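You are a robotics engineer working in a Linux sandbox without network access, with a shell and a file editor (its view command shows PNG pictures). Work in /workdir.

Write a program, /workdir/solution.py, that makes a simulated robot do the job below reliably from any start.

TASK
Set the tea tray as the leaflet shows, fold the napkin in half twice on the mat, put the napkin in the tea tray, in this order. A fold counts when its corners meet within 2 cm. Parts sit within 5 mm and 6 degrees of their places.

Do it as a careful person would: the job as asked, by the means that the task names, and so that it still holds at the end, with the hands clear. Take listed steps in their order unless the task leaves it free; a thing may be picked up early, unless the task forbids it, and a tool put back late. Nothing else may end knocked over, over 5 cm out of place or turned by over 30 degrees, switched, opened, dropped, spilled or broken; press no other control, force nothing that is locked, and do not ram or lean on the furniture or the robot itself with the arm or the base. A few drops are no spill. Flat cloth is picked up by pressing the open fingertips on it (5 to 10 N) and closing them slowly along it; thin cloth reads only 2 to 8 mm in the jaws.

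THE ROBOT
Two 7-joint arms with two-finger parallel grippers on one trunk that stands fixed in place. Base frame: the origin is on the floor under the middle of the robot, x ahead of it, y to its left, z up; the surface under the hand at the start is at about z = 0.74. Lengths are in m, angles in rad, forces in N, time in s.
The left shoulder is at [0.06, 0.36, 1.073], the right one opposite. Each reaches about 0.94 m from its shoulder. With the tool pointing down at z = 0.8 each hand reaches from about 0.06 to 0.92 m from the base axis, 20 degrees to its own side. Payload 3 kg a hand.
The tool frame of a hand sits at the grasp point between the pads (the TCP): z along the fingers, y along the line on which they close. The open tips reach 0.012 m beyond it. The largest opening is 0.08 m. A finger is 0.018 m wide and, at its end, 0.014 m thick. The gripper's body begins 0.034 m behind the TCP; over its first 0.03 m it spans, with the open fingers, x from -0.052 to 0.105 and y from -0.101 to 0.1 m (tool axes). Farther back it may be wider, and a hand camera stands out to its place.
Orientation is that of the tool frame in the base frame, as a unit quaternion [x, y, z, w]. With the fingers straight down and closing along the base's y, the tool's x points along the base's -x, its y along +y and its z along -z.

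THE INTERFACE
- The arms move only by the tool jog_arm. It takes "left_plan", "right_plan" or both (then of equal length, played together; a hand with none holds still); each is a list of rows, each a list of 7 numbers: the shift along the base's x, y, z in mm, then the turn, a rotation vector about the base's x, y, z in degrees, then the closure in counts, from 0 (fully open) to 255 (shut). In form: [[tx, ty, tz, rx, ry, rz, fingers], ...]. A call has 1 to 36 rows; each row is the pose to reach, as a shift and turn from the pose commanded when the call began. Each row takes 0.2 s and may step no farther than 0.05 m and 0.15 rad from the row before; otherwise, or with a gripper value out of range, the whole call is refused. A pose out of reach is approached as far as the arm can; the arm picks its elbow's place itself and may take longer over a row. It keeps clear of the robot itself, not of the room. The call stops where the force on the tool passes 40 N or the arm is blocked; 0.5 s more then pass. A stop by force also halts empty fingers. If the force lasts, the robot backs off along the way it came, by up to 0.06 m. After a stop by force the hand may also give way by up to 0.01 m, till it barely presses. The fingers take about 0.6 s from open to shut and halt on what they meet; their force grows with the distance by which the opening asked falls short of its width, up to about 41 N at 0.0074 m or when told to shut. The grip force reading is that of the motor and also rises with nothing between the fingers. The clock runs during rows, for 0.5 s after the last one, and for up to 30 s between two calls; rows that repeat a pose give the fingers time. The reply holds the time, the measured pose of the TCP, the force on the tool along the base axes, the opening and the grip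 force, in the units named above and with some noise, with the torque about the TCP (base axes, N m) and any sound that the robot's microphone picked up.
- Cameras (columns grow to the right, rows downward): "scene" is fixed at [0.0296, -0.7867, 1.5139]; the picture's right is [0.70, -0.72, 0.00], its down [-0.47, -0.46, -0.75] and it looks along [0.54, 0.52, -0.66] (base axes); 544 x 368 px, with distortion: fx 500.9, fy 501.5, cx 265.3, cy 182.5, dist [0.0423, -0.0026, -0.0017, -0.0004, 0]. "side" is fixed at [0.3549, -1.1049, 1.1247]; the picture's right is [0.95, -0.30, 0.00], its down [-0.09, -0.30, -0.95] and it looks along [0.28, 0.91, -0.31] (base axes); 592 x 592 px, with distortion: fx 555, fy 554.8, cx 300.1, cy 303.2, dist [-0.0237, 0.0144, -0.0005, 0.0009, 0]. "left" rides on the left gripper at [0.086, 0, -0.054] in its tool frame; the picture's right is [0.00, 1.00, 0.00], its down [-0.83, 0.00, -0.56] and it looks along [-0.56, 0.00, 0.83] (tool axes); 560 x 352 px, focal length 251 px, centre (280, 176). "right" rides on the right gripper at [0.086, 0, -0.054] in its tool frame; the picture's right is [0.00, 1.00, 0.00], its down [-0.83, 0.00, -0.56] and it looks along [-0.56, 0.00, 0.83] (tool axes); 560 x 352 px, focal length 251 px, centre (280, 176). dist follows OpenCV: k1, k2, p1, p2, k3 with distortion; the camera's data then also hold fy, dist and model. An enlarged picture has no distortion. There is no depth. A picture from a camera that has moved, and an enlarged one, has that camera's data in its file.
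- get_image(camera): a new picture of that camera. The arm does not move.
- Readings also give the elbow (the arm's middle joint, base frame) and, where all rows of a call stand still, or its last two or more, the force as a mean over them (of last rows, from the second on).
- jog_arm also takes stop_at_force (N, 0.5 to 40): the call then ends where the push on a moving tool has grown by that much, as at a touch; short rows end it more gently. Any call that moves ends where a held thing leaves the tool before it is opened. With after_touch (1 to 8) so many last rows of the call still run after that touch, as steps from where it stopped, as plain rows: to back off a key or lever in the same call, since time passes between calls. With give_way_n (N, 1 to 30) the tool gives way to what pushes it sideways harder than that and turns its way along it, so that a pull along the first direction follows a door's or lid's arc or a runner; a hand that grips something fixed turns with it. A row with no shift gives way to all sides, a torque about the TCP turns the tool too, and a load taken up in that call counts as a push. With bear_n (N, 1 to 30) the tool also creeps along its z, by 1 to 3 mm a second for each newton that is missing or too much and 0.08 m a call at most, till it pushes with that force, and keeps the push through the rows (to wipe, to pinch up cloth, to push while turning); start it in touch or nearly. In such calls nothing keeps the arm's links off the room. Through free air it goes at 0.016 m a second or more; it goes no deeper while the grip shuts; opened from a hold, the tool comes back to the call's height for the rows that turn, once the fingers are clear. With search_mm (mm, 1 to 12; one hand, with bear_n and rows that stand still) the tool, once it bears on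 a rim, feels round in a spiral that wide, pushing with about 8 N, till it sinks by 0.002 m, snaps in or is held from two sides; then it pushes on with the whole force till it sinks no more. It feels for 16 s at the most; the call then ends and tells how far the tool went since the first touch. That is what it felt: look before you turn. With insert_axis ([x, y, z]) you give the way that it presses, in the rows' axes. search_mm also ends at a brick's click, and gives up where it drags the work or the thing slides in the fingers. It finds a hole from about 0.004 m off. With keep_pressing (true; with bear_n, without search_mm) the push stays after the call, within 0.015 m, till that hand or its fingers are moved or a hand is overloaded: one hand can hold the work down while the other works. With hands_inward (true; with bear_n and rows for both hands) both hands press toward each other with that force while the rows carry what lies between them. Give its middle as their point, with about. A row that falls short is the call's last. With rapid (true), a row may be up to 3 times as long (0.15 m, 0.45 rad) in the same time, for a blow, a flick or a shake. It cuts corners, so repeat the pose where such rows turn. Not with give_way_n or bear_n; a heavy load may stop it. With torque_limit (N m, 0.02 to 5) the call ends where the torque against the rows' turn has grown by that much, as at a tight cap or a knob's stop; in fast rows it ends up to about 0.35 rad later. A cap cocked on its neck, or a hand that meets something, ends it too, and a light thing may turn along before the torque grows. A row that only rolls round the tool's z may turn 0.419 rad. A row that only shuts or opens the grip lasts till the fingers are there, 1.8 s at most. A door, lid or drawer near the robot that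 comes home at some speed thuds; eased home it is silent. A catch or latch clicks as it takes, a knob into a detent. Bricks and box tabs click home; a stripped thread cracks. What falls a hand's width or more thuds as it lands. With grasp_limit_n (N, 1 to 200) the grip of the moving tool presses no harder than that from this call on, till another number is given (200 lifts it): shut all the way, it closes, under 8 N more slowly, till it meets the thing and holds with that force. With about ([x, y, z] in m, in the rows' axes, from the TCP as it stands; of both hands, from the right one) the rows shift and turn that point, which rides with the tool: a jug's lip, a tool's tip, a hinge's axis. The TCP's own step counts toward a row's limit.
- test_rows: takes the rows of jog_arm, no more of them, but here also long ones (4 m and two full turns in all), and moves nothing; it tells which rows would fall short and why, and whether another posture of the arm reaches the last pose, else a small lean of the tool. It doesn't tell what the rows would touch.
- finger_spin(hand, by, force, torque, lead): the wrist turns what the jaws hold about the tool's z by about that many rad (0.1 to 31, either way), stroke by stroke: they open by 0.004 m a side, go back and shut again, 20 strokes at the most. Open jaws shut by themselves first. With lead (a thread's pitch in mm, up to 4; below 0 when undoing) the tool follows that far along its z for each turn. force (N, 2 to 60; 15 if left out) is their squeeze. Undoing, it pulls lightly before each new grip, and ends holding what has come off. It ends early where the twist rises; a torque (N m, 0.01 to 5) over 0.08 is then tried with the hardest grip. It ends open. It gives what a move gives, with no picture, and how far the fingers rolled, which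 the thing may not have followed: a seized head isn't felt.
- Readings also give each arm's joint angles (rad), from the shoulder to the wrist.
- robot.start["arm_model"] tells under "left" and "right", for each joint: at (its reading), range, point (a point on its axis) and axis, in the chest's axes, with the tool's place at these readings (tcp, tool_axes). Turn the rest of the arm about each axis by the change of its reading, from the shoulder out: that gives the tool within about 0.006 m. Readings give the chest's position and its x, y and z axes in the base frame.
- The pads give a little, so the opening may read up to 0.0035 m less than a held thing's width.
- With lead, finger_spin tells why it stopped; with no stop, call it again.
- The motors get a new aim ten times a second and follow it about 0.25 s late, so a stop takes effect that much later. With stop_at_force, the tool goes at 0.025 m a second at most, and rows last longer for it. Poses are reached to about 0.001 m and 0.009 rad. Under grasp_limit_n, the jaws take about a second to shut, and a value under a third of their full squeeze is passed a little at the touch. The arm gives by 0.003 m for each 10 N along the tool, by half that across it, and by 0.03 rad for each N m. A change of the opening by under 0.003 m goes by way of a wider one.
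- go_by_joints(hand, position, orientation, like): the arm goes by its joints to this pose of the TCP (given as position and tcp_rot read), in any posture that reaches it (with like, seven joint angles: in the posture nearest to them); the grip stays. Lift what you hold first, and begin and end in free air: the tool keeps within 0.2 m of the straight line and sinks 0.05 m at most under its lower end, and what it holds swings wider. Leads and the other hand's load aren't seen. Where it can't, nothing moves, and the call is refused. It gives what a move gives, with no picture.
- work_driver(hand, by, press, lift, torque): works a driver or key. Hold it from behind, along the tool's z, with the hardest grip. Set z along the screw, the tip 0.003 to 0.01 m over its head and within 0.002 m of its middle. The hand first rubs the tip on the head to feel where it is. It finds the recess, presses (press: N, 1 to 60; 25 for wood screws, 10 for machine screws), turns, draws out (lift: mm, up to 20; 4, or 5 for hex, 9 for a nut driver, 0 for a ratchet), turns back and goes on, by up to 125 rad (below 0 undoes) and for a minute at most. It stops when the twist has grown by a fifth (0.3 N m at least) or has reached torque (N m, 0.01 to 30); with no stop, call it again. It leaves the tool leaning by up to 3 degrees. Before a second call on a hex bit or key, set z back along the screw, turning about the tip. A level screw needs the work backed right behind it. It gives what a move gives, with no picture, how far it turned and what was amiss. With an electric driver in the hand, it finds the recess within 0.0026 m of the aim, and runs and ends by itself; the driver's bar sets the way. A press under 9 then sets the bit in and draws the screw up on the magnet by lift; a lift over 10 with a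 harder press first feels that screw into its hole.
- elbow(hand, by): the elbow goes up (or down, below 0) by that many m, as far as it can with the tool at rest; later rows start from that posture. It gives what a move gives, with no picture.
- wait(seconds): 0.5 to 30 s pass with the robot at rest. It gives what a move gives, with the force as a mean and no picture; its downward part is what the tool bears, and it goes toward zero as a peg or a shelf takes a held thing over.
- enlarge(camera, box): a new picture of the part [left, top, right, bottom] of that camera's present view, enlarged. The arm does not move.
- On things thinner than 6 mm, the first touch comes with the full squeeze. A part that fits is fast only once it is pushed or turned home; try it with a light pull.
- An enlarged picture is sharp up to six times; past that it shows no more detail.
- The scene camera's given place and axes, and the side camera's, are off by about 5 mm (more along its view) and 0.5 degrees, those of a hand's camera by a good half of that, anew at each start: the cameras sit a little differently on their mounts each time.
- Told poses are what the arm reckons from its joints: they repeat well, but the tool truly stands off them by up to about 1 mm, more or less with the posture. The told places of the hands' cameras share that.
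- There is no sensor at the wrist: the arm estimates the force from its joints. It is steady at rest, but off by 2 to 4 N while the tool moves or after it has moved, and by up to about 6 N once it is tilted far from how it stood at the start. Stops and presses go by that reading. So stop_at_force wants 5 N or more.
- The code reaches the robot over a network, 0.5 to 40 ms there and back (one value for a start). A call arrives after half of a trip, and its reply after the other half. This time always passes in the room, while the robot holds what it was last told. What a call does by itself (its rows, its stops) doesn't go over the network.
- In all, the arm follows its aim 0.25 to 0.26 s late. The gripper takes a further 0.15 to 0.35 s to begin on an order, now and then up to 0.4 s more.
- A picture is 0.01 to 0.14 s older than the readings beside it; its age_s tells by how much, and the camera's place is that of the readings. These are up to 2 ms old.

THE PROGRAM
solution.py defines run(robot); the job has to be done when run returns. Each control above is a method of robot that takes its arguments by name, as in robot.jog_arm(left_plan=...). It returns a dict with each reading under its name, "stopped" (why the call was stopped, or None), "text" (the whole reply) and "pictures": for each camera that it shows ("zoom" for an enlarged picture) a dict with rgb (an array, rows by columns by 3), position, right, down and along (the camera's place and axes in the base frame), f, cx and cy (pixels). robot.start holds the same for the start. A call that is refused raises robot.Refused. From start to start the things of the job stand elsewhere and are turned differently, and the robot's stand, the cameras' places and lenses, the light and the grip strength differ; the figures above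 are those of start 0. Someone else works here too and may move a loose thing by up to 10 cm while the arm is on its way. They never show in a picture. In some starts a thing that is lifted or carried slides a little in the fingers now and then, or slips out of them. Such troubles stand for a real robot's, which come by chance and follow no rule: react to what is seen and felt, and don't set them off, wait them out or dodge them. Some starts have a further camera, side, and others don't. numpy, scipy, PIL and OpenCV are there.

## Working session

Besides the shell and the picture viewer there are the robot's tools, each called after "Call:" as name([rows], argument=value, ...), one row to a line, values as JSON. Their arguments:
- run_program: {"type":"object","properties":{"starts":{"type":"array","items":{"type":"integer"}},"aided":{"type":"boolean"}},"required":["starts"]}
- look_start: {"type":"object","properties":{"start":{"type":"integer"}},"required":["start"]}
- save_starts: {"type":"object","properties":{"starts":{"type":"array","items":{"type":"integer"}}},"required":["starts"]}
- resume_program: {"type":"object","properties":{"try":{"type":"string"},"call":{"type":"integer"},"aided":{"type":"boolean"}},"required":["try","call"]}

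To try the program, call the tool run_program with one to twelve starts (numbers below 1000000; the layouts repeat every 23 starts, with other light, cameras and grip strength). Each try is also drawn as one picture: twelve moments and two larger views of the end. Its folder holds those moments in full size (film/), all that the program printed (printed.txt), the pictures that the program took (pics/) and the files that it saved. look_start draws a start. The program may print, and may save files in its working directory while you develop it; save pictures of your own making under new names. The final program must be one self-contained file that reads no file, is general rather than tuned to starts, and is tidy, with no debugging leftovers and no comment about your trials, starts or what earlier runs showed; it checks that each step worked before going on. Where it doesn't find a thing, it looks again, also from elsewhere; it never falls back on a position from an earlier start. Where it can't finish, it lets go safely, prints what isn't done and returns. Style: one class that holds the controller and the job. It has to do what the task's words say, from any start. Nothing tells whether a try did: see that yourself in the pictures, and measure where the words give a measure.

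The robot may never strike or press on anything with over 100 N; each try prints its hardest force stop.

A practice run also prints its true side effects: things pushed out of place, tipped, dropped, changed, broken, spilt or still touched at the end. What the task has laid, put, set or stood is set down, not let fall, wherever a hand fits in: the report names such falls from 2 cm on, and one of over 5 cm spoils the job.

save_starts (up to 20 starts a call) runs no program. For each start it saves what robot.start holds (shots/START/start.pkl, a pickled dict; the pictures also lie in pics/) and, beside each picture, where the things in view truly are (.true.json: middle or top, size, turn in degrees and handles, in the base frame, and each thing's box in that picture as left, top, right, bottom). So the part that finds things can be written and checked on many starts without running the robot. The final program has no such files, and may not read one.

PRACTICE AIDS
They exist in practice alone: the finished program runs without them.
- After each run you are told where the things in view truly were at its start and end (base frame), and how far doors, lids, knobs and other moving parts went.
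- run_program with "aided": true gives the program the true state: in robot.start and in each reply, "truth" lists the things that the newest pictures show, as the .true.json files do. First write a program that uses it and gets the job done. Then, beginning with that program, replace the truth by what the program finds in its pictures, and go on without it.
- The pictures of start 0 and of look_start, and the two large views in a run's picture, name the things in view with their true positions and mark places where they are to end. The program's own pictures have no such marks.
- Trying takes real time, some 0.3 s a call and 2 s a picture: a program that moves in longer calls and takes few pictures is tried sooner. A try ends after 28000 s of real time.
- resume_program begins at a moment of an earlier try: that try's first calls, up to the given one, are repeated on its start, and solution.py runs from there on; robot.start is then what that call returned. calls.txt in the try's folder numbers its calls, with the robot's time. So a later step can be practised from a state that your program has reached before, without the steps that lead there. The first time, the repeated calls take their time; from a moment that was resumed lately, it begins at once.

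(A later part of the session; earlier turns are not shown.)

Call:
run_program(starts=[23,24,25,26,28,30,32,33,36,40,42,44], aided=true)

```text
start 23: the program ran to its end; ended at 943 s after 463 calls; force stops 2, the hardest at 40 N; side effects: none; picture: runs/080_start23/film.png
truly, at the start (base frame, m): tea tray middle [0.597, -0.429, 0.751], turned 28.0 degrees; tea caddy middle [0.768, 0.355, 0.776], turned -107.0 degrees; sugar tin middle [0.587, 0.372, 0.767], turned 173.0 degrees; milk powder tin middle [0.488, 0.379, 0.765], turned 177.0 degrees; enamel cup middle [0.672, 0.409, 0.771], turned 69.0 degrees; napkin middle [0.58, 0.03, 0.762], its own corners [[0.534, 0.124, 0.744], [0.552, 0.016, 0.744], [0.627, 0.014, 0.773], [0.614, 0.112, 0.747]], 24% lying open; mat top [0.57, 0.045, 0.743], turned -90.0 degrees; tea tray top [0.564, -0.446, 0.746], turned 28.0 degrees; tea tray leaflet middle [0.925, -0.056, 0.873], turned -87.0 degrees
truly, at the end (base frame, m): tea tray middle [0.597, -0.429, 0.751], turned 27.0 degrees; tea caddy middle [0.647, -0.293, 0.782], turned -107.0 degrees; sugar tin middle [0.677, -0.351, 0.773], turned 173.0 degrees; milk powder tin middle [0.707, -0.407, 0.771], turned -146.0 degrees; enamel cup middle [0.738, -0.466, 0.777], turned 107.0 degrees; napkin middle [0.567, 0.109, 0.748], its own corners [[0.74, 0.129, 0.744], [0.73, 0.104, 0.747], [0.487, -0.031, 0.756], [0.471, -0.021, 0.745]], 45% lying open; mat top [0.57, 0.045, 0.743], turned -90.0 degrees; tea tray top [0.564, -0.446, 0.746], turned 27.0 degrees
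RuntimeError('cap')

start 24: the program ran to its end; ended at 934 s after 451 calls; force stops 0; side effects: none; picture: runs/080_start24/film.png
truly, at the start (base frame, m): tea tray middle [0.684, 0.455, 0.751], turned -78.0 degrees; tea caddy middle [0.867, -0.374, 0.776], turned -127.0 degrees; sugar tin middle [0.778, -0.447, 0.767], turned 17.0 degrees; milk powder tin middle [0.691, -0.345, 0.765], turned 46.0 degrees; enamel cup middle [0.565, -0.432, 0.771], turned 130.0 degrees; napkin middle [0.728, -0.033, 0.761], its own corners [[0.774, -0.114, 0.745], [0.736, -0.01, 0.744], [0.603, 0.085, 0.745], [0.727, -0.104, 0.744]], 29% lying open; mat top [0.73, -0.045, 0.743], turned 90.0 degrees; tea tray top [0.676, 0.492, 0.746], turned -78.0 degrees; tea tray leaflet middle [0.378, 0.017, 0.873], turned 91.0 degrees
truly, at the end (base frame, m): tea tray middle [0.684, 0.455, 0.751], turned -78.0 degrees; tea caddy middle [0.804, 0.37, 0.782], turned -127.0 degrees; sugar tin middle [0.738, 0.357, 0.773], turned 47.0 degrees; milk powder tin middle [0.677, 0.344, 0.771], turned 48.0 degrees; enamel cup middle [0.611, 0.33, 0.777], turned 153.0 degrees; napkin middle [0.738, -0.026, 0.749], its own corners [[0.805, 0.207, 0.757], [0.605, -0.042, 0.744], [0.806, -0.249, 0.746], [0.628, -0.04, 0.744]], 46% lying open; mat top [0.73, -0.045, 0.743], turned 90.0 degrees; tea tray top [0.676, 0.492, 0.746], turned -78.0 degrees; tea tray leaflet middle [0.378, 0.017, 0.873], turned 91.0 degrees
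RuntimeError('cap')

start 25: the program ran to its end; ended at 906 s after 428 calls; force stops 0; side effects: none; picture: runs/080_start25/film.png
truly, at the start (base frame, m): tea tray middle [0.731, 0.409, 0.751], turned -26.0 degrees; tea caddy middle [0.552, -0.464, 0.776], turned 92.0 degrees; sugar tin middle [0.766, -0.436, 0.767], turned 144.0 degrees; milk powder tin middle [0.892, -0.476, 0.765], turned 69.0 degrees; enamel cup middle [0.677, -0.463, 0.771], turned -82.0 degrees; napkin middle [0.714, -0.052, 0.762], its own corners [[0.793, -0.143, 0.744], [0.757, -0.035, 0.744], [0.72, 0.043, 0.749], [0.647, -0.117, 0.744]], 28% lying open; mat top [0.73, -0.095, 0.743], turned 90.0 degrees; tea tray top [0.697, 0.425, 0.746], turned -26.0 degrees; tea tray leaflet middle [0.416, -0.03, 0.873], turned 91.0 degrees
truly, at the end (base frame, m): tea tray middle [0.734, 0.413, 0.751], turned -25.0 degrees; tea caddy middle [0.873, 0.457, 0.782], turned -173.0 degrees; sugar tin middle [0.845, 0.397, 0.773], turned 33.0 degrees; milk powder tin middle [0.818, 0.339, 0.771], turned -170.0 degrees; enamel cup middle [0.792, 0.28, 0.777], turned -104.0 degrees; napkin middle [0.723, 0.023, 0.745], its own corners [[0.564, 0.197, 0.744], [0.551, -0.119, 0.744], [0.878, -0.152, 0.755], [0.855, 0.156, 0.76]], 90% lying open; mat top [0.73, -0.095, 0.743], turned 90.0 degrees; tea tray top [0.699, 0.429, 0.746], turned -25.0 degrees; tea tray leaflet middle [0.411, -0.029, 0.873], turned 92.0 degrees
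RuntimeError('cap')

start 26: the program ran to its end; ended at 905 s after 434 calls; force stops 0; side effects: none; picture: runs/080_start26/film.png
truly, at the start (base frame, m): tea tray middle [0.44, -0.398, 0.751], turned 165.0 degrees; tea caddy middle [0.376, 0.415, 0.776], turned 141.0 degrees; sugar tin middle [0.282, 0.432, 0.767], turned -170.0 degrees; milk powder tin middle [0.479, 0.425, 0.765], turned -119.0 degrees; enamel cup middle [0.625, 0.362, 0.771], turned 33.0 degrees; napkin middle [0.421, 0.071, 0.76], its own corners [[0.376, 0.168, 0.772], [0.395, 0.063, 0.744], [0.468, 0.043, 0.774], [0.491, 0.142, 0.744]], 24% lying open; tea tray top [0.477, -0.408, 0.746], turned 165.0 degrees; tea tray leaflet middle [0.74, 0.064, 0.873], turned -95.0 degrees
truly, at the end (base frame, m): tea tray middle [0.44, -0.398, 0.751], turned 165.0 degrees; tea caddy middle [0.311, -0.465, 0.782], turned 141.0 degrees; sugar tin middle [0.329, -0.402, 0.773], turned -94.0 degrees; milk powder tin middle [0.344, -0.341, 0.771], turned -118.0 degrees; enamel cup middle [0.362, -0.275, 0.777], turned 77.0 degrees; napkin middle [0.494, 0.232, 0.744], its own corners [[0.627, 0.036, 0.741], [0.304, 0.102, 0.751], [0.361, 0.429, 0.741], [0.656, 0.33, 0.741]], 95% lying open; mat top [0.42, 0.095, 0.743], turned -90.0 degrees; tea tray top [0.477, -0.408, 0.746], turned 165.0 degrees
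RuntimeError('cap')

start 28: the program ran to its end; ended at 984 s after 415 calls; force stops 1, the hardest at 40 N; side effects: none; picture: runs/080_start28/film.png
truly, at the start (base frame, m): tea tray middle [0.637, 0.391, 0.751], turned 179.0 degrees; tea caddy middle [0.519, -0.362, 0.776], turned -153.0 degrees; sugar tin middle [0.727, -0.33, 0.767], turned 19.0 degrees; milk powder tin middle [0.916, -0.387, 0.765], turned 103.0 degrees; enamel cup middle [0.696, -0.436, 0.771], turned 84.0 degrees; napkin middle [0.742, -0.022, 0.762], its own corners [[0.837, -0.035, 0.748], [0.761, 0.011, 0.743], [0.693, 0.004, 0.777], [0.753, -0.072, 0.744]], 25% lying open; mat top [0.73, -0.045, 0.743], turned 90.0 degrees; tea tray top [0.675, 0.391, 0.746], turned 179.0 degrees; tea tray leaflet middle [0.393, -0.007, 0.873], turned 98.0 degrees
truly, at the end (base frame, m): tea tray middle [0.637, 0.391, 0.751], turned 179.0 degrees; tea caddy middle [0.528, 0.295, 0.782], turned -153.0 degrees; sugar tin middle [0.53, 0.361, 0.773], turned 122.0 degrees; milk powder tin middle [0.531, 0.422, 0.771], turned -175.0 degrees; enamel cup middle [0.531, 0.491, 0.777], turned 84.0 degrees; napkin middle [0.667, 0.008, 0.75], its own corners [[0.8, -0.15, 0.754], [0.756, 0.148, 0.744], [0.6, 0.13, 0.744], [0.57, -0.112, 0.743]], 64% lying open; mat top [0.73, -0.045, 0.743], turned 90.0 degrees; tea tray top [0.675, 0.391, 0.746], turned 179.0 degrees
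RuntimeError('cap')

start 30: the program ran to its end; ended at 949 s after 445 calls; force stops 1, the hardest at 40 N; side effects: none; picture: runs/080_start30/film.png
truly, at the start (base frame, m): tea tray middle [0.689, 0.429, 0.751], turned 73.0 degrees; tea caddy middle [0.525, -0.356, 0.776], turned 80.0 degrees; sugar tin middle [0.776, -0.414, 0.767], turned 123.0 degrees; milk powder tin middle [0.664, -0.382, 0.765], turned 129.0 degrees; enamel cup middle [0.896, -0.399, 0.771], turned 46.0 degrees; napkin middle [0.772, -0.021, 0.761], its own corners [[0.89, -0.042, 0.754], [0.792, 0.019, 0.744], [0.753, -0.009, 0.786], [0.754, -0.094, 0.744]], 24% lying open; mat top [0.73, -0.045, 0.743], turned 90.0 degrees; tea tray top [0.678, 0.393, 0.746], turned 73.0 degrees; tea tray leaflet middle [0.388, -0.016, 0.873], turned 93.0 degrees
truly, at the end (base frame, m): tea tray middle [0.689, 0.429, 0.751], turned 73.0 degrees; tea caddy middle [0.628, 0.561, 0.782], turned 80.0 degrees; sugar tin middle [0.689, 0.541, 0.773], turned 122.0 degrees; milk powder tin middle [0.75, 0.521, 0.771], turned 128.0 degrees; enamel cup middle [0.814, 0.504, 0.777], turned 9.0 degrees; napkin middle [0.696, 0.016, 0.748], its own corners [[0.856, -0.139, 0.751], [0.561, -0.123, 0.765], [0.57, 0.179, 0.745], [0.851, 0.121, 0.751]], 79% lying open; mat top [0.73, -0.045, 0.743], turned 90.0 degrees; tea tray top [0.677, 0.393, 0.746], turned 73.0 degrees
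RuntimeError('cap')

start 32: the program ran to its end; ended at 914 s after 434 calls; force stops 4, the hardest at 40 N; side effects: none; picture: runs/080_start32/film.png
truly, at the start (base frame, m): tea tray middle [0.512, -0.371, 0.751], turned -162.0 degrees; tea caddy middle [0.826, 0.295, 0.776], turned -46.0 degrees; sugar tin middle [0.432, 0.463, 0.767], turned 3.0 degrees; milk powder tin middle [0.66, 0.414, 0.765], turned -51.0 degrees; enamel cup middle [0.539, 0.498, 0.771], turned 101.0 degrees; napkin middle [0.502, 0.113, 0.76], its own corners [[0.448, 0.207, 0.744], [0.479, 0.094, 0.744], [0.543, -0.033, 0.744], [0.547, 0.193, 0.744]], 31% lying open; mat top [0.52, 0.095, 0.743], turned -90.0 degrees; tea tray top [0.548, -0.36, 0.746], turned -162.0 degrees; tea tray leaflet middle [0.849, -0.033, 0.873], turned -99.0 degrees
truly, at the end (base frame, m): tea tray middle [0.512, -0.371, 0.751], turned -162.0 degrees; tea caddy middle [0.439, -0.498, 0.782], turned -46.0 degrees; sugar tin middle [0.421, -0.437, 0.773], turned 64.0 degrees; milk powder tin middle [0.401, -0.375, 0.771], turned -51.0 degrees; enamel cup middle [0.38, -0.311, 0.777], turned 130.0 degrees; napkin middle [0.609, 0.07, 0.752], its own corners [[0.548, -0.09, 0.776], [0.455, 0.145, 0.761], [0.716, 0.258, 0.741], [0.587, 0.001, 0.744]], 55% lying open; mat top [0.52, 0.095, 0.743], turned -90.0 degrees; tea tray top [0.548, -0.36, 0.746], turned -162.0 degrees
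RuntimeError('cap')

start 33: the program ran to its end; ended at 959 s after 441 calls; force stops 1, the hardest at 40 N; side effects: none; picture: runs/080_start33/film.png
truly, at the start (base frame, m): tea tray middle [0.681, -0.397, 0.751], turned -83.0 degrees; tea caddy middle [0.859, 0.368, 0.776], turned 49.0 degrees; sugar tin middle [0.7, 0.322, 0.767], turned 26.0 degrees; milk powder tin middle [0.553, 0.414, 0.765], turned 97.0 degrees; enamel cup middle [0.709, 0.435, 0.771], turned 96.0 degrees; napkin middle [0.694, 0.019, 0.763], its own corners [[0.615, 0.078, 0.753], [0.672, -0.025, 0.744], [0.82, -0.076, 0.745], [0.682, 0.105, 0.745]], 29% lying open; mat top [0.67, 0.045, 0.743], turned -90.0 degrees; tea tray top [0.676, -0.36, 0.746], turned -83.0 degrees; tea tray leaflet middle [0.998, -0.201, 0.873], turned -94.0 degrees
truly, at the end (base frame, m): tea tray middle [0.681, -0.397, 0.751], turned -83.0 degrees; tea caddy middle [0.792, -0.493, 0.782], turned 49.0 degrees; sugar tin middle [0.726, -0.501, 0.773], turned 131.0 degrees; milk powder tin middle [0.663, -0.508, 0.771], turned 97.0 degrees; enamel cup middle [0.596, -0.517, 0.777], turned 104.0 degrees; napkin middle [0.59, 0.055, 0.75], its own corners [[0.576, -0.12, 0.772], [0.659, 0.175, 0.745], [0.658, 0.246, 0.753], [0.665, -0.05, 0.744]], 47% lying open; mat top [0.67, 0.045, 0.743], turned -90.0 degrees; tea tray top [0.676, -0.36, 0.746], turned -83.0 degrees
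RuntimeError('cap')

start 36: the program ran to its end; ended at 923 s after 427 calls; force stops 2, the hardest at 40 N; side effects: none; picture: runs/080_start36/film.png
truly, at the start (base frame, m): tea tray middle [0.761, 0.34, 0.751], turned -158.0 degrees; tea caddy middle [0.482, -0.402, 0.776], turned 44.0 degrees; sugar tin middle [0.798, -0.507, 0.767], turned 0.0 degrees; milk powder tin middle [0.89, -0.506, 0.765], turned 136.0 degrees; enamel cup middle [0.669, -0.447, 0.771], turned 129.0 degrees; napkin middle [0.8, -0.156, 0.761], its own corners [[0.921, -0.18, 0.749], [0.84, -0.112, 0.743], [0.739, -0.152, 0.797], [0.819, -0.285, 0.744]], 29% lying open; mat top [0.78, -0.145, 0.743], turned 90.0 degrees; tea tray top [0.796, 0.354, 0.746], turned -158.0 degrees; tea tray leaflet middle [0.439, 0.02, 0.873], turned 88.0 degrees
truly, at the end (base frame, m): tea tray middle [0.761, 0.34, 0.751], turned -158.0 degrees; tea caddy middle [0.701, 0.208, 0.782], turned 44.0 degrees; sugar tin middle [0.676, 0.27, 0.773], turned 120.0 degrees; milk powder tin middle [0.651, 0.329, 0.771], turned 79.0 degrees; enamel cup middle [0.627, 0.392, 0.777], turned 129.0 degrees; napkin middle [0.707, 0.014, 0.745], its own corners [[0.865, 0.195, 0.741], [0.575, 0.159, 0.741], [0.551, -0.147, 0.741], [0.858, -0.139, 0.744]], 84% lying open; mat top [0.78, -0.145, 0.743], turned 90.0 degrees; tea tray top [0.797, 0.355, 0.746], turned -158.0 degrees; tea tray leaflet middle [0.436, 0.021, 0.873], turned 89.0 degrees
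RuntimeError('cap')

start 40: the program ran to its end; ended at 933 s after 447 calls; force stops 1, the hardest at 40 N; side effects: none; picture: runs/080_start40/film.png
truly, at the start (base frame, m): tea tray middle [0.704, 0.314, 0.751], turned -9.0 degrees; tea caddy middle [0.463, -0.37, 0.776], turned 135.0 degrees; sugar tin middle [0.743, -0.542, 0.767], turned -50.0 degrees; milk powder tin middle [0.592, -0.551, 0.765], turned -152.0 degrees; enamel cup middle [0.798, -0.448, 0.771], turned -68.0 degrees; napkin middle [0.73, -0.151, 0.761], its own corners [[0.795, -0.236, 0.749], [0.753, -0.134, 0.744], [0.699, -0.1, 0.801], [0.698, -0.251, 0.744]], 28% lying open; mat top [0.73, -0.145, 0.743], turned 90.0 degrees; tea tray top [0.666, 0.32, 0.746], turned -9.0 degrees; tea tray leaflet middle [0.396, -0.072, 0.873], turned 83.0 degrees
truly, at the end (base frame, m): tea tray middle [0.704, 0.314, 0.751], turned -9.0 degrees; tea caddy middle [0.826, 0.395, 0.782], turned 136.0 degrees; sugar tin middle [0.814, 0.331, 0.773], turned -50.0 degrees; milk powder tin middle [0.805, 0.266, 0.771], turned -152.0 degrees; enamel cup middle [0.794, 0.201, 0.777], turned -67.0 degrees; napkin middle [0.74, -0.119, 0.751], its own corners [[0.78, -0.362, 0.744], [0.697, -0.077, 0.744], [0.756, 0.09, 0.749], [0.676, -0.066, 0.744]], 45% lying open; mat top [0.73, -0.145, 0.743], turned 90.0 degrees; tea tray top [0.666, 0.32, 0.746], turned -9.0 degrees; tea tray leaflet middle [0.396, -0.072, 0.873], turned 83.0 degrees
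RuntimeError('cap')

start 42: the program ran to its end; ended at 907 s after 424 calls; force stops 1, the hardest at 40 N; side effects: none; picture: runs/080_start42/film.png
truly, at the start (base frame, m): tea tray middle [0.695, 0.275, 0.751], turned -62.0 degrees; tea caddy middle [0.602, -0.6, 0.776], turned -168.0 degrees; sugar tin middle [0.631, -0.512, 0.767], turned -45.0 degrees; milk powder tin middle [0.77, -0.599, 0.765], turned -48.0 degrees; enamel cup middle [0.861, -0.588, 0.771], turned -15.0 degrees; napkin middle [0.73, -0.207, 0.76], its own corners [[0.764, -0.284, 0.745], [0.755, -0.18, 0.744], [0.682, -0.07, 0.744], [0.686, -0.287, 0.744]], 30% lying open; mat top [0.73, -0.195, 0.743], turned 90.0 degrees; tea tray top [0.678, 0.309, 0.746], turned -62.0 degrees; tea tray leaflet middle [0.373, -0.061, 0.873], turned 89.0 degrees
truly, at the end (base frame, m): tea tray middle [0.695, 0.276, 0.751], turned -63.0 degrees; tea caddy middle [0.832, 0.225, 0.782], turned -169.0 degrees; sugar tin middle [0.773, 0.197, 0.773], turned -45.0 degrees; milk powder tin middle [0.717, 0.167, 0.771], turned -12.0 degrees; enamel cup middle [0.657, 0.137, 0.777], turned 20.0 degrees; napkin middle [0.694, -0.162, 0.745], its own corners [[0.586, -0.366, 0.757], [0.882, -0.259, 0.744], [0.769, 0.034, 0.744], [0.493, -0.07, 0.741]], 93% lying open; mat top [0.73, -0.195, 0.743], turned 90.0 degrees; tea tray top [0.677, 0.31, 0.746], turned -63.0 degrees; tea tray leaflet middle [0.366, -0.06, 0.873], turned 91.0 degrees
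RuntimeError('cap')

start 44: the program ran to its end; ended at 397 s after 226 calls; force stops 0; side effects: none; picture: runs/080_start44/film.png
truly, at the start (base frame, m): tea tray middle [0.687, 0.353, 0.751], turned 158.0 degrees; tea caddy middle [0.527, -0.487, 0.776], turned -28.0 degrees; sugar tin middle [0.713, -0.503, 0.767], turned -19.0 degrees; milk powder tin middle [0.841, -0.55, 0.765], turned 166.0 degrees; enamel cup middle [0.718, -0.422, 0.771], turned -174.0 degrees; napkin middle [0.751, -0.171, 0.761], its own corners [[0.81, -0.255, 0.744], [0.8, -0.149, 0.744], [0.73, -0.128, 0.789], [0.709, -0.277, 0.744]], 28% lying open; mat top [0.73, -0.145, 0.743], turned 90.0 degrees; tea tray top [0.722, 0.339, 0.746], turned 158.0 degrees; tea tray leaflet middle [0.421, -0.066, 0.873], turned 88.0 degrees
truly, at the end (base frame, m): tea tray middle [0.687, 0.353, 0.751], turned 158.0 degrees; tea caddy middle [0.553, 0.303, 0.782], turned -27.0 degrees; sugar tin middle [0.576, 0.363, 0.773], turned 63.0 degrees; milk powder tin middle [0.6, 0.421, 0.771], turned 167.0 degrees; enamel cup middle [0.62, -0.014, 0.774], turned -150.0 degrees; napkin middle [0.751, -0.171, 0.761], its own corners [[0.81, -0.255, 0.744], [0.8, -0.149, 0.744], [0.73, -0.128, 0.789], [0.709, -0.277, 0.744]], 28% lying open; mat top [0.73, -0.145, 0.743], turned 90.0 degrees; tea tray top [0.722, 0.339, 0.746], turned 158.0 degrees; tea tray leaflet middle [0.421, -0.066, 0.873], turned 88.0 degrees
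RuntimeError('the enamel cup is not in its pocket')
```

```bash
cd /workdir; cat dev/lg.sh; dev/lg.sh 080 23 24 25 | cut -c1-220 | head -150
```

```text
#!/bin/bash
# lg.sh RUN starts : compact cloth log
r=$1; shift
for s in "$@"; do echo "== $s"; awk '/ halve |RESUMED/{p=1} p' /workdir/runs/${r}_start$s/log.txt | grep -E 'LOOK|READ|PLAN|FOLD|stopped in|leant|-> pinch F|offset None|Error|NOTE|DONE| (stroke|recentre|halve|stow) \[|-> stroke F' | grep -v 'left the tool' | sed -E 's/; the commanded.*//; s/  +/ /g; s/[lr]\[[^]]*\] F\[[^]]*\] //g; s/ mid.*//; s/ open [0-9.]+//; s/ g[0-9.]+//g; s/#[0-9]+ //; s/LOOK (p[0-9]+) area ([0-9.]+) ([^[]*).*/\1 \2 (\3)/; s/FOLD dists \[([0-9]+), ([0-9]+), [0-9]+, [0-9]+, [0-9]+, ([0-9]+)\]/d\1,\2,\3/; s/, /,/g; s/PLAN (\w+) cost ([-0-9.]+).*/\1:\2/; s/^ *[0-9.]+ +(stroke|recentre|halve|stow) .*/ \1/; s/ ?w0\.[0-9]+//g; s/ \)/)/; s/([ (])0\./\1./g; s/true \[\[\],/T[/; s/stopped in row [0-9]+ //' | awk '/^ *[0-9.]+ p[0-9]/{printf "\n%s",$0;next} {printf "%s",$0}' | sed -E 's/ \([.0-9 ]+\)( d[0-9,]+( z\S+)? READ)/\1/; s/^ *([0-9]+)\.[0-9] /\1 /' | cut -c1-240; echo; done
== 23
 halve
201 p40 .25 (.40 .94 .40 .40) d75,81,144 rope:-0.24
233 p42 .43 (.40 .40 .79 .40) d84,143,434 triangle:0.00
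270 p45 .47 (.40 .69 .40 .40) d77,255,424 sheet:1.36
310 p48 .46 (.40 .61 .40 .40) d73,253,424 stroke
322 p49 .55 (.71 .63 .64 .40) d6,269,409 sheet:1.40
356 p52 .84 (.63 .65 .66 .94) d259,269,420 stroke
370 p53 .85 (.40 .89 .95 .89) d263,282,417 stroke
385 p55 .94 (.75 .87 .77 .94) d296,314,463 corner:-0.09
411 p57 .90 (.73 .92 .90 .96) d294,298,453 stroke
423 p58 .96 (.96 .84 .92 .96) d313,318,478 first:0.32
465 p61 .51 d5,11,336 READ [[-11,1],[-2,2],[0,1]] w [-30,4] [0.98 .98] true [[[-10,-2],[0,0]],[[4,1],[-1,4]]] halve
466 p62 .51 (.97 .86 .97 .97) d5,11,336 sheet:0.06 -> pinch False
535 p65 .52 (.87 .82 .90 .76) d9,13,342 sheet:0.39
608 p68 .57 (.78 .40 .60 .95) d34,98,365 sheet:0.28
658 p71 .57 (.40 .85 .95 .93) d38,270,348 sheet:0.46
689 p74 .69 (.90 .40 .95 .96) d100,254,406 square:-0.02 . (right hand): the force on the tool passed its limit at 40 N (the readings are from after the stop)
725 p77 .94 (.87 .96 .78 .40) d299,303,440 stroke
738 p78 .99 (.89 .97 .78 .80) d311,317,470 corner:-0.07 . (right hand): the force on the tool passed its limit at 40 N (the readings are from after the stop)
762 p80 .92 (.93 .98 .57 .83) d280,288,443 stroke
774 p81 .94 (.92 .98 .40 .75) d296,302,445 corner:-0.06
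799 p83 .88 (.94 .98 .63 .88) d271,277,434 stroke
811 p84 .94 (.84 .98 .71 .61) d291,298,443 stroke
826 p85 .99 (.95 .98 .85 .85) d293,311,448 first:0.32
863 p88 .49 d7,15,329 READ [[2,2],[0,2],[0,-1]] w [-19,-15] [0.98 .98] true [[[3,-5],[16,-14]],[[4,8],[0,3]]] stroke
874 p89 .49 d5,13,320 READ [[1,2],[-8,1],[0,-1]] w [-13,-7] [0.98 .98] true [[[3,-6],[15,-10]],[[4,4],[-1,3]]] second:0.06 -> pinch False if s.now['time']>CAP and control=='enlarge': raise RuntimeError('cap') RuntimeErro

== 24
 halve
205 p35 .30 (.40 .83 .40 .60) d48,94,262 rope:0.26
243 p37 .33 (.92 .88 .56 .40) d19,133,453 sheet:0.50
313 p40 .66 (.61 .40 .40 .40) d131,234,333 sheet:2.66
350 p43 .75 (.40 .52 .73 .89) d105,275,373 stroke
366 p44 .78 (.81 .40 .89 .40) d108,295,368 stroke
380 p45 .80 (.64 .93 .97 .68) d180,312,472 square:0.14
433 p48 .94 (.96 .79 .81 .94) d303,315,459 stroke
448 p49 1.01 (.98 .89 .87 .96) d329,329,474 first:0.92
484 p52 .52 d4,7,336 READ [[0,2],[-2,2],[0,0]] w [4,1] [0.98 .98] true [[[1,2],[2,-1]],[[5,7],[-2,5]]] stroke
496 p53 .51 d4,6,334 READ [[-1,3],[-7,2],[0,-1]] w [2,-2] [0.97 .98] true [[[1,5],[2,-2]],[[1,1],[-1,5]]] second:0.06
532 p56 .27 d1,3,21 z[1,7,9,0] READ [[-2,0],[-4,-2],[-2,-2]] w [13,11] [0.94 .99] T[[[-2,-1],[-3,-3],[0,-2],[15,7]]] stow carry:-0.21 -> pinch False
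585 p59 .25 d1,4,24 z[1,7,10,0] READ [[-1,0],[-3,0],[-1,0]] w [6,7] [0.88 .99] T[[[0,3],[-2,0],[-1,-1],[19,11]]] carry:-0.21 -> pinch False
632 p62 .25 d0,5,27 z[1,7,9,0] READ [[-1,0],[-2,0],[0,0]] w [-2,11] [0.92 .99] T[[[2,3],[0,-1],[0,-1],[24,12]]] carry:-0.21 -> pinch False
679 p65 .25 d3,5,32 z[1,8,13,0] READ [[-1,1],[-2,1],[1,0]] w [-4,13] [0.87 .97] T[[[7,1],[2,-2],[0,0],[30,10]]] carry:-0.21
715 p68 .25 d9,13,33 z[6,9,20,4] READ [[0,-1],[0,0],[-6,1]] w [19,19] [0.96 .94] T[[[5,12],[-7,16],[3,3],[26,17]]] stroke
728 p69 .27 d9,16,32 z[4,6,16,3] READ [[-1,0],[-1,1],[-6,1]] w [22,22] [0.95 .97] T[[[1,19],[-7,16],[2,2],[24,24]]] stroke
738 p70 .27 d9,16,32 z[4,6,15,3] READ [[-1,0],[-1,1],[-5,1]] w [22,21] [0.96 .97] T[[[2,19],[-6,16],[2,2],[25,23]]] stroke
748 p71 .26 d9,17,32 z[4,6,15,3] READ [[-1,0],[-1,1],[-4,1]] w [9,13] [0.95 .97] T[[[3,19],[-6,16],[3,2],[25,23]]] halve
751 p72 .26 (.77 .85 .90 .84) d9,17,32 z[4,6,15,3] NOPLAN sheet 4 rope:0.20
788 p74 .40 (.40 .84 .84 .40) d27,174,464 NOPLAN triangle 2 rope:1.43
854 p76 .22 (.77 .40 .40 .40) d40,54,229 rope:0.57
894 p78 .40 (.40 .94 .40 .40) d18,170,457 NOPLAN sheet 1 triangle:0.04 if s.now['time']>CAP and control=='enlarge': raise RuntimeError('cap') RuntimeError('cap')

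== 25
 halve
283 p44 .30 (.40 .40 .40 .40) d86,114,200 rope:0.12
320 p46 .29 (.86 .40 .40 .40) d64,105,383 sheet:0.88
395 p49 .24 (.40 .40 .40 .40) d58,83,333 rope:1.68
428 p51 .29 (.40 .40 .57 .40) d39,214,420 triangle:1.28
461 p54 .49 (.40 .90 .40 .40) d75,211,447 sheet:0.85
510 p57 .72 (.93 .88 .40 .64) d253,271,401 stroke
529 p58 .84 (.94 .95 .40 .40) d269,284,425 stroke
543 p59 .91 (.93 .94 .40 .40) d285,308,472 stroke -> stroke False stroke -> stroke False stroke -> stroke False recentre NOPLAN square 4 NOPLAN sheet 4 NOPLAN triangle 2 rope:-0.05
597 p61 .54 (.40 .75 .67 .60) d73,110,364 triangle:0.18
654 p64 .47 (.40 .58 .53 .40) d18,281,383 sheet:1.61
705 p67 .81 (.40 .93 .63 .40) d260,275,412 stroke
719 p68 .92 (.69 .92 .97 .94) d275,295,443 stroke -> stroke False stroke
737 p69 .92 (.40 .89 .96 .75) d280,304,442 corner:-0.04
758 p71 .88 (.62 .96 .94 .72) d266,271,430 stroke
772 p72 .95 (.77 .97 .98 .80) d283,289,432 corner:-0.08
795 p74 .88 (.40 .93 .97 .40) d242,280,421 stroke
808 p75 .92 (.62 .93 .98 .53) d264,298,434 NOPLAN corner 1 stroke
828 p77 .98 (.40 .96 .88 .54) d282,298,454 corner:-0.11
882 p79 .91 (.40 .86 .95 .73) d259,268,447 stroke -> stroke False
883 p80 .91 (.40 .88 .95 .72) d259,268,447 stroke -> stroke False stroke -> stroke False stroke -> stroke False recentre stroke -> stroke False stroke if s.now['time']>CAP and control=='enlarge': raise RuntimeError('cap'
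```

```bash
cd /workdir; cat src/8_run.py
```

```text
    # ---------------------------------------------------------------- spreading the napkin out

    def halve(self):
        """Works the napkin open till it lies flat, and makes the first fold; returns that fold or None."""
        strokes, flicks, stretched, last, tried = 0, 0, [], None, 0
        for _ in range(45):
            cloth = self.look_at_napkin()
            share, worst = cloth["area"] / NAPKIN ** 2, min(self.quad(cloth), key=lambda tip: tip["score"])
            tucked = worst["score"] < 0.84 - 0.004 * tried
            edges = self.middles(cloth) if not tucked and share > max(0.97 - 0.015 * tried, 0.9) else []
            if edges:
                plan, fold = self.fold_first(cloth, edges)
                if fold:
                    return fold
                if plan or self.recentre(cloth):
                    continue
            if tucked and share > 0.96 - 0.02 * min(strokes, 3) and flicks < 4:
                flicks += 1
                if self.free_corner(cloth, worst):
                    continue
            if share > 0.7 and strokes < (6 if share > 0.93 else 4 if last == "square" or share > 0.88 else 2):
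                strokes, tried = strokes + 1, tried + 1
                if self.smooth(cloth, stretched) or self.recentre(cloth):
                    continue
            if last == "sheet" and self.part_layers(cloth):
                last = None
                continue
            strokes, flicks, stretched = 0, 0, []
            last = next((name for name, choices in self.ways_to_open(cloth) if self.lay(name, cloth, choices)), None)
        return None

    def smooth(self, cloth, stretched):
        """Pulls the worse diagonal long from both ends; one that is in `stretched` already is dragged by its better end."""
        quad = self.quad(cloth)
        good, bad = min((sorted(quad[first::2], key=lambda tip: -tip["score"]) for first in (0, 1)),
                        key=lambda ends: length(ends[0]["at"] - ends[1]["at"]) + 0.02 * ends[1]["score"])
        way, short = normed(good["at"] - bad["at"]), max(0.467 - length(good["at"] - bad["at"]), 0)
        a, b = (tip["at"] + 0.022 * tip["inward"] for tip in (good, bad))
        if all(abs(way @ done) < 0.7 for done in stretched):
            stretched.append(way)
            pull = (short / 2 + 0.008) * way
            options = [[(a, a + (1 + share) * pull), (b, b - (1 - share) * pull)] for share in (0, -1, 1)]
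        else:
            stretched.clear()
            pull = min(0.1, 2 * short + 0.025) * way
            options = [[(a, a + pull)], [(a, a + 0.6 * pull)], [(b, b - pull)]]
        return any(map(self.stroke, options))

    def free_corner(self, cloth, tip):
        """Lifts the cloth behind a tip, so that a corner that is tucked under it drops out, and strokes it outward."""
        inward = normed(cloth["inside"].mean(0) - tip["at"])
        if not self.lay("corner", cloth, [(0, vec(*(tip["at"] + 0.058 * inward), heading(inward))[None])]):
            return False
        at = min((other["at"] for other in self.quad(self.look_at_napkin())), key=lambda at: length(at - tip["at"]))
        self.stroke([(at + 0.012 * inward, at - 0.025 * inward)])
        return True

    def recentre(self, cloth):
        """Drags a napkin that lies open to the place where the hands work on it best."""
        site = self.sites("sheet")[0][0]
        starts = np.array([tip["at"] + 0.03 * tip["inward"] for tip in self.quad(cloth)])
        arms = starts - starts.mean(0)
        ends = self.footprint("sheet", site).mean(0) + arms @ axes(wrap(site[2] + 45 - heading(arms[0] - arms[2]), 0, 90))
        lines = sorted(zip(starts, ends), key=lambda line: (line[0] - line[1]) @ (line[0] - starts.mean(0)))
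        return length(ends - starts).max() > 0.025 and (self.stroke(lines[:2]) or self.stroke(lines[:1]))

    def triangle(self, cloth):
        """The two ends of the outline's longest span and the point farthest from it, each with the way into the cloth."""
        inside = cloth["inside"]
        hull = cv2.convexHull(inside.astype(np.float32))[:, 0].astype(float)
        spans = length(hull[:, None] - hull)
        ends = hull[list(np.unravel_index(spans.argmax(), spans.shape))]
        heights = abs((hull - ends[0]) @ unit(heading(ends[1] - ends[0]) + 90))
        tips = [dict(at=tip, inward=normed(inside[length(inside - tip) < 0.05].mean(0) - tip)) for tip in (*ends, hull[heights.argmax()])]
        return tips, spans.max() > 0.39, heights.max() > 0.17

    def part_layers(self, cloth):
        """Where the napkin is doubled along a diagonal, draws the upper tip off the lower one."""
        (_, _, apex), long, high = self.triangle(cloth)
        start = apex["at"] + 0.055 * apex["inward"]
        return long and high and cloth["area"] < 0.6 * NAPKIN ** 2 and self.stroke([(start, start - 0.08 * apex["inward"])])

    def ways_to_open(self, cloth):
        """The lays that may open the napkin further, the most promising first, each with its choices of grips."""
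        def grip(tip):
            inward = normed(tip["edges"].sum(0)) if "edges" in tip else tip["inward"]
            return vec(*(tip["at"] + 0.036 * inward), heading(inward))

        corners = [dict(corner, cost=4 * (0.9 - corner["score"])) for corner in cloth["corners"] if corner["score"] > 0.68]
        pairs = []
        for mixed, plain in itertools.permutations(corners, 2):
            differ = mixed["begins"] != plain["begins"]
            if np.ptp(mixed["begins"]) > 0 and differ.sum() == 1 and length(mixed["at"] - plain["at"]) < NAPKIN + 0.02:
                pairs.append((mixed["cost"] + plain["cost"], (mixed, plain) if differ[1] else (plain, mixed)))
        tips, long, high = self.triangle(cloth)
        if long:
            ends = np.array([tip["at"] for tip in tips[:2]])
            sides = [corner for corner in corners if 0.12 < min(length(corner["at"] - ends)) and max(length(corner["at"] - ends)) < NAPKIN + 0.02]
            for side, end in itertools.product(sides or [dict(tips[2], cost=0.6)] * int(high), tips[:2]):
                bulk_on_right = (end["at"] - side["at"]) @ unit(grip(side)[2] + 90) > 0
                pairs.append((side["cost"] + 0.4, (side, end) if bulk_on_right else (end, side)))
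        if cloth["area"] > 0.55 * NAPKIN ** 2:
            quad, pairs, choices = self.quad(cloth), [], []
            for index in range(4):
                before, a, b, after = (quad[index - back] for back in (3, 2, 1, 0))
                cost = 4 * (0.9 - max(a["score"], b["score"])) + 1.5 * (0.9 - min(a["score"], b["score"])) + 12 * abs(0.32 - length(a["at"] - b["at"]))
                along = normed(b["at"] - a["at"])
                sides = normed(after["at"] - b["at"]), normed(before["at"] - a["at"])
                pairs.append((cost, (b, a)))
                choices.append((cost, np.array([[*(tip["at"] + 0.024 * (side - sign * along)), heading(side) + 90 * sign]
                                                for tip, side, sign in zip((b, a), sides, (1, -1))])))
            if cloth["area"] > 0.66 * NAPKIN ** 2:
                yield "square", choices
        yield "sheet", [(cost, np.array([grip(tip) for tip in pair])) for cost, pair in sorted(pairs, key=lambda pair: pair[0])[:4]]
        if long:
            yield "triangle", [(0, np.array([grip(tip) for tip in pair])) for pair in (tips[:2], tips[1::-1])]
        yield "rope", [(tip.get("cost", 1.5), grip(tip)[None]) for tip in corners + tips]
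        inner = cloth["inside"][np.argsort(length(cloth["inside"] - vec(0.55, self.mat[1])))[len(cloth["inside"]) // 20]]
        yield "rope", [(0, vec(*inner, yaw)[None]) for yaw in (0, 60, 120)]

    # ---------------------------------------------------------------- folding the napkin

    def fold_first(self, cloth, edges):
        """Lifts the flat napkin by the middles of two opposite edges and lays it down doubled; returns plan and fold.

        The grips are a little off the middle, so that the lower layer shows and the next pinch can take both.
        """
        options = [option for a, b, begins in edges for option in ((a, b, self.next_corner(begins, 2)), (b, a, begins))]
        choices = [(cost, np.array([placed(left, (0.0045, inset, 90)), placed(right, (-0.0045, inset, 90))]))
                   for cost, inset in ((0, 0.022), (1.5, 0.044)) for left, right, _ in options]
        plan = self.lay("first", cloth, choices)
        if not plan or not plan["done"]:
            return plan, None
        begins = next(option[2] for option, (_, grips) in zip(2 * options, choices) if grips is plan["grips"])
        return plan, dict(facing=plan["site"][2], begins=begins, long=NAPKIN)

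    def trim(self, fold):
        """Pulls the top layer of the doubled napkin till its corners fit and the lower edge shows; tells if it made a stroke."""
        frame, shown, aside = axes(fold["facing"]), -fold["gaps"][:, 0], fold["gaps"][1, 1]
        worse = 0 if shown[0] > shown[2] else 2
        if abs(aside) > 0.007:
            index = 0 if aside > 0 else 2
            inside, pull = 0.024, (min(0.004 - shown[index], 0), aside)
        elif shown[worse] > 0.011:
            index, inside, pull = worse, 0.024, (0.004 - shown[worse], 0)
        elif shown[1] > 0.013:
            index, inside, pull = 1, 0.024, (0.009 - shown[1], 0)
        elif shown[1] < 0.007:
            index, inside, pull = 1, 0.1, (0.014 - shown[1], 0)
        else:
            return False
        start = fold["tops"][index] + vec(inside, 0.024 * (index - 1)) @ frame
        return self.stroke([(start, start + vec(*pull) @ frame)])

    def quarter(self, fold):
        """Lifts the doubled napkin by the middles of its fold and of its open edge and lays it down; returns the fold or None."""
        for attempt in range(9):
            fold = self.read_fold(self.look_at_napkin(), fold)
            if not fold or abs(fold["widths"]).max() > 0.022:
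                return None
            if attempt < 5 and self.trim(fold):
                continue
            cloth, facing = fold["cloth"], fold["facing"]
            begins, frame = self.next_corner(fold["begins"], -1), axes(facing)
            _, far = self.fit_plaid(cloth, vec(*(fold["tops"][1] + NAPKIN / 2 * frame[0]), facing - 90), begins,
                                    (-0.033, 0.033), (-0.06, -0.024), 0.009)
            near = fold["tops"][1] + vec(0.02, fold["gaps"][1, 1] / 2) @ frame
            grips = np.array([[*(self.border(cloth, far[:2] - 0.04 * frame[0], facing) - 0.013 * frame[0]), facing + 180],
                              [*(self.border(cloth, near, facing + 180) + 0.009 * frame[0]), facing]])
            plan = self.lay("second", cloth, [(0, grips + vec(*(0.005 * frame[1]), 0))])
            if not plan:
                return None
            if plan["done"]:
                return dict(facing=plan["site"][2], begins=begins, long=NAPKIN / 2)
        return None

    def even(self, fold):
        """Strokes the top of the twice folded napkin till its four corners meet; returns the fold, or None if they don't."""
        for attempt in range(4):
            fold = self.read_fold(self.look_at_napkin(toward=fold["facing"] + 225), fold)
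            if not fold:
                return None
            frame, ((_, left), _, (shown, right)), longer = axes(fold["facing"]), fold["gaps"], fold["widths"][1]
            apart = np.hypot(max(longer, 0) - min(shown, 0), max(left, 0) - min(right, 0))
            if apart < (0.014 if attempt < 3 else 0.02):
                return fold
            if attempt == 3 or apart > 0.05:
                break
            pull = vec(longer if longer > -shown else min(shown + 0.003, 0), left + right + 0.003)
            start = fold["tops"][2] + vec(0.09 if pull[0] > 0 else 0.024, 0.024 if pull[1] < 0 else 0.07) @ frame
            self.stroke([(start, start + pull @ frame)])
        return None

    def stow(self, fold):
        """Takes the folded napkin by the middle of its last fold and lays it in the tray; tells whether it lies well there."""
        for _ in range(4):
            cloth, facing = fold["cloth"], fold["facing"]
            nose = self.border(cloth, fold["tops"][::2].mean(0) + 0.125 * unit(facing), facing)
            self.look_at_tray()
            plan = self.lay("carry", cloth, [(0, vec(*(nose - 0.029 * unit(facing)), facing + 90)[None])])
            fold = self.even(dict(fold, facing=plan["site"][2] if plan and plan["done"] else facing))
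            if not fold:
                break
            if (abs((self.napkin - self.tray[:2]) @ axes(self.tray[2]).T - COMPARTMENT) < COMPARTMENT_HALF + 0.004).all():
                return True
        return False

    def place_napkin(self):
        """Folds the napkin twice and lays it in the tray; a fold that doesn't hold is opened and made anew."""
        for _ in range(6):
            fold = self.halve()
            fold = fold and self.quarter(fold)
            fold = fold and self.even(fold)
            if fold and self.stow(fold):
                return
        raise RuntimeError("its corners do not meet")

    # ---------------------------------------------------------------- the job

    def clear_hands(self):
        """Sets down whatever the hands still hold, opens them and takes them out of the way."""
        for hand in HANDS:
            if self.width(hand) > 0.001 and self.aim[hand][6] == 0:
                self.touch(hand, PINCH_Z)
                self.set_fingers({hand: 1000 * self.width(hand) + 14})
                self.load[hand] = None
        self.rise([hand for hand in HANDS if self.aim[hand][2] < 0.9] or HANDS[:1], 0.08)
        if self.wall is not None:
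            self.travel({hand: self.rest(hand) for hand in HANDS})

    def run(self):
        steps = [("find the things", self.survey), ("set the tray", self.set_tray),
                 ("fold the napkin twice and lay it in the tray", self.place_napkin), ("check the tray", self.set_tray)]
        try:
            while steps:
                steps[0][1]()
                del steps[0]
        except Exception as trouble:
            print(f"Not done: {', '.join(name for name, _ in steps)} ({trouble}).")
        self.clear_hands()


def run(robot):
    TeaTrayJob(robot).run()
```

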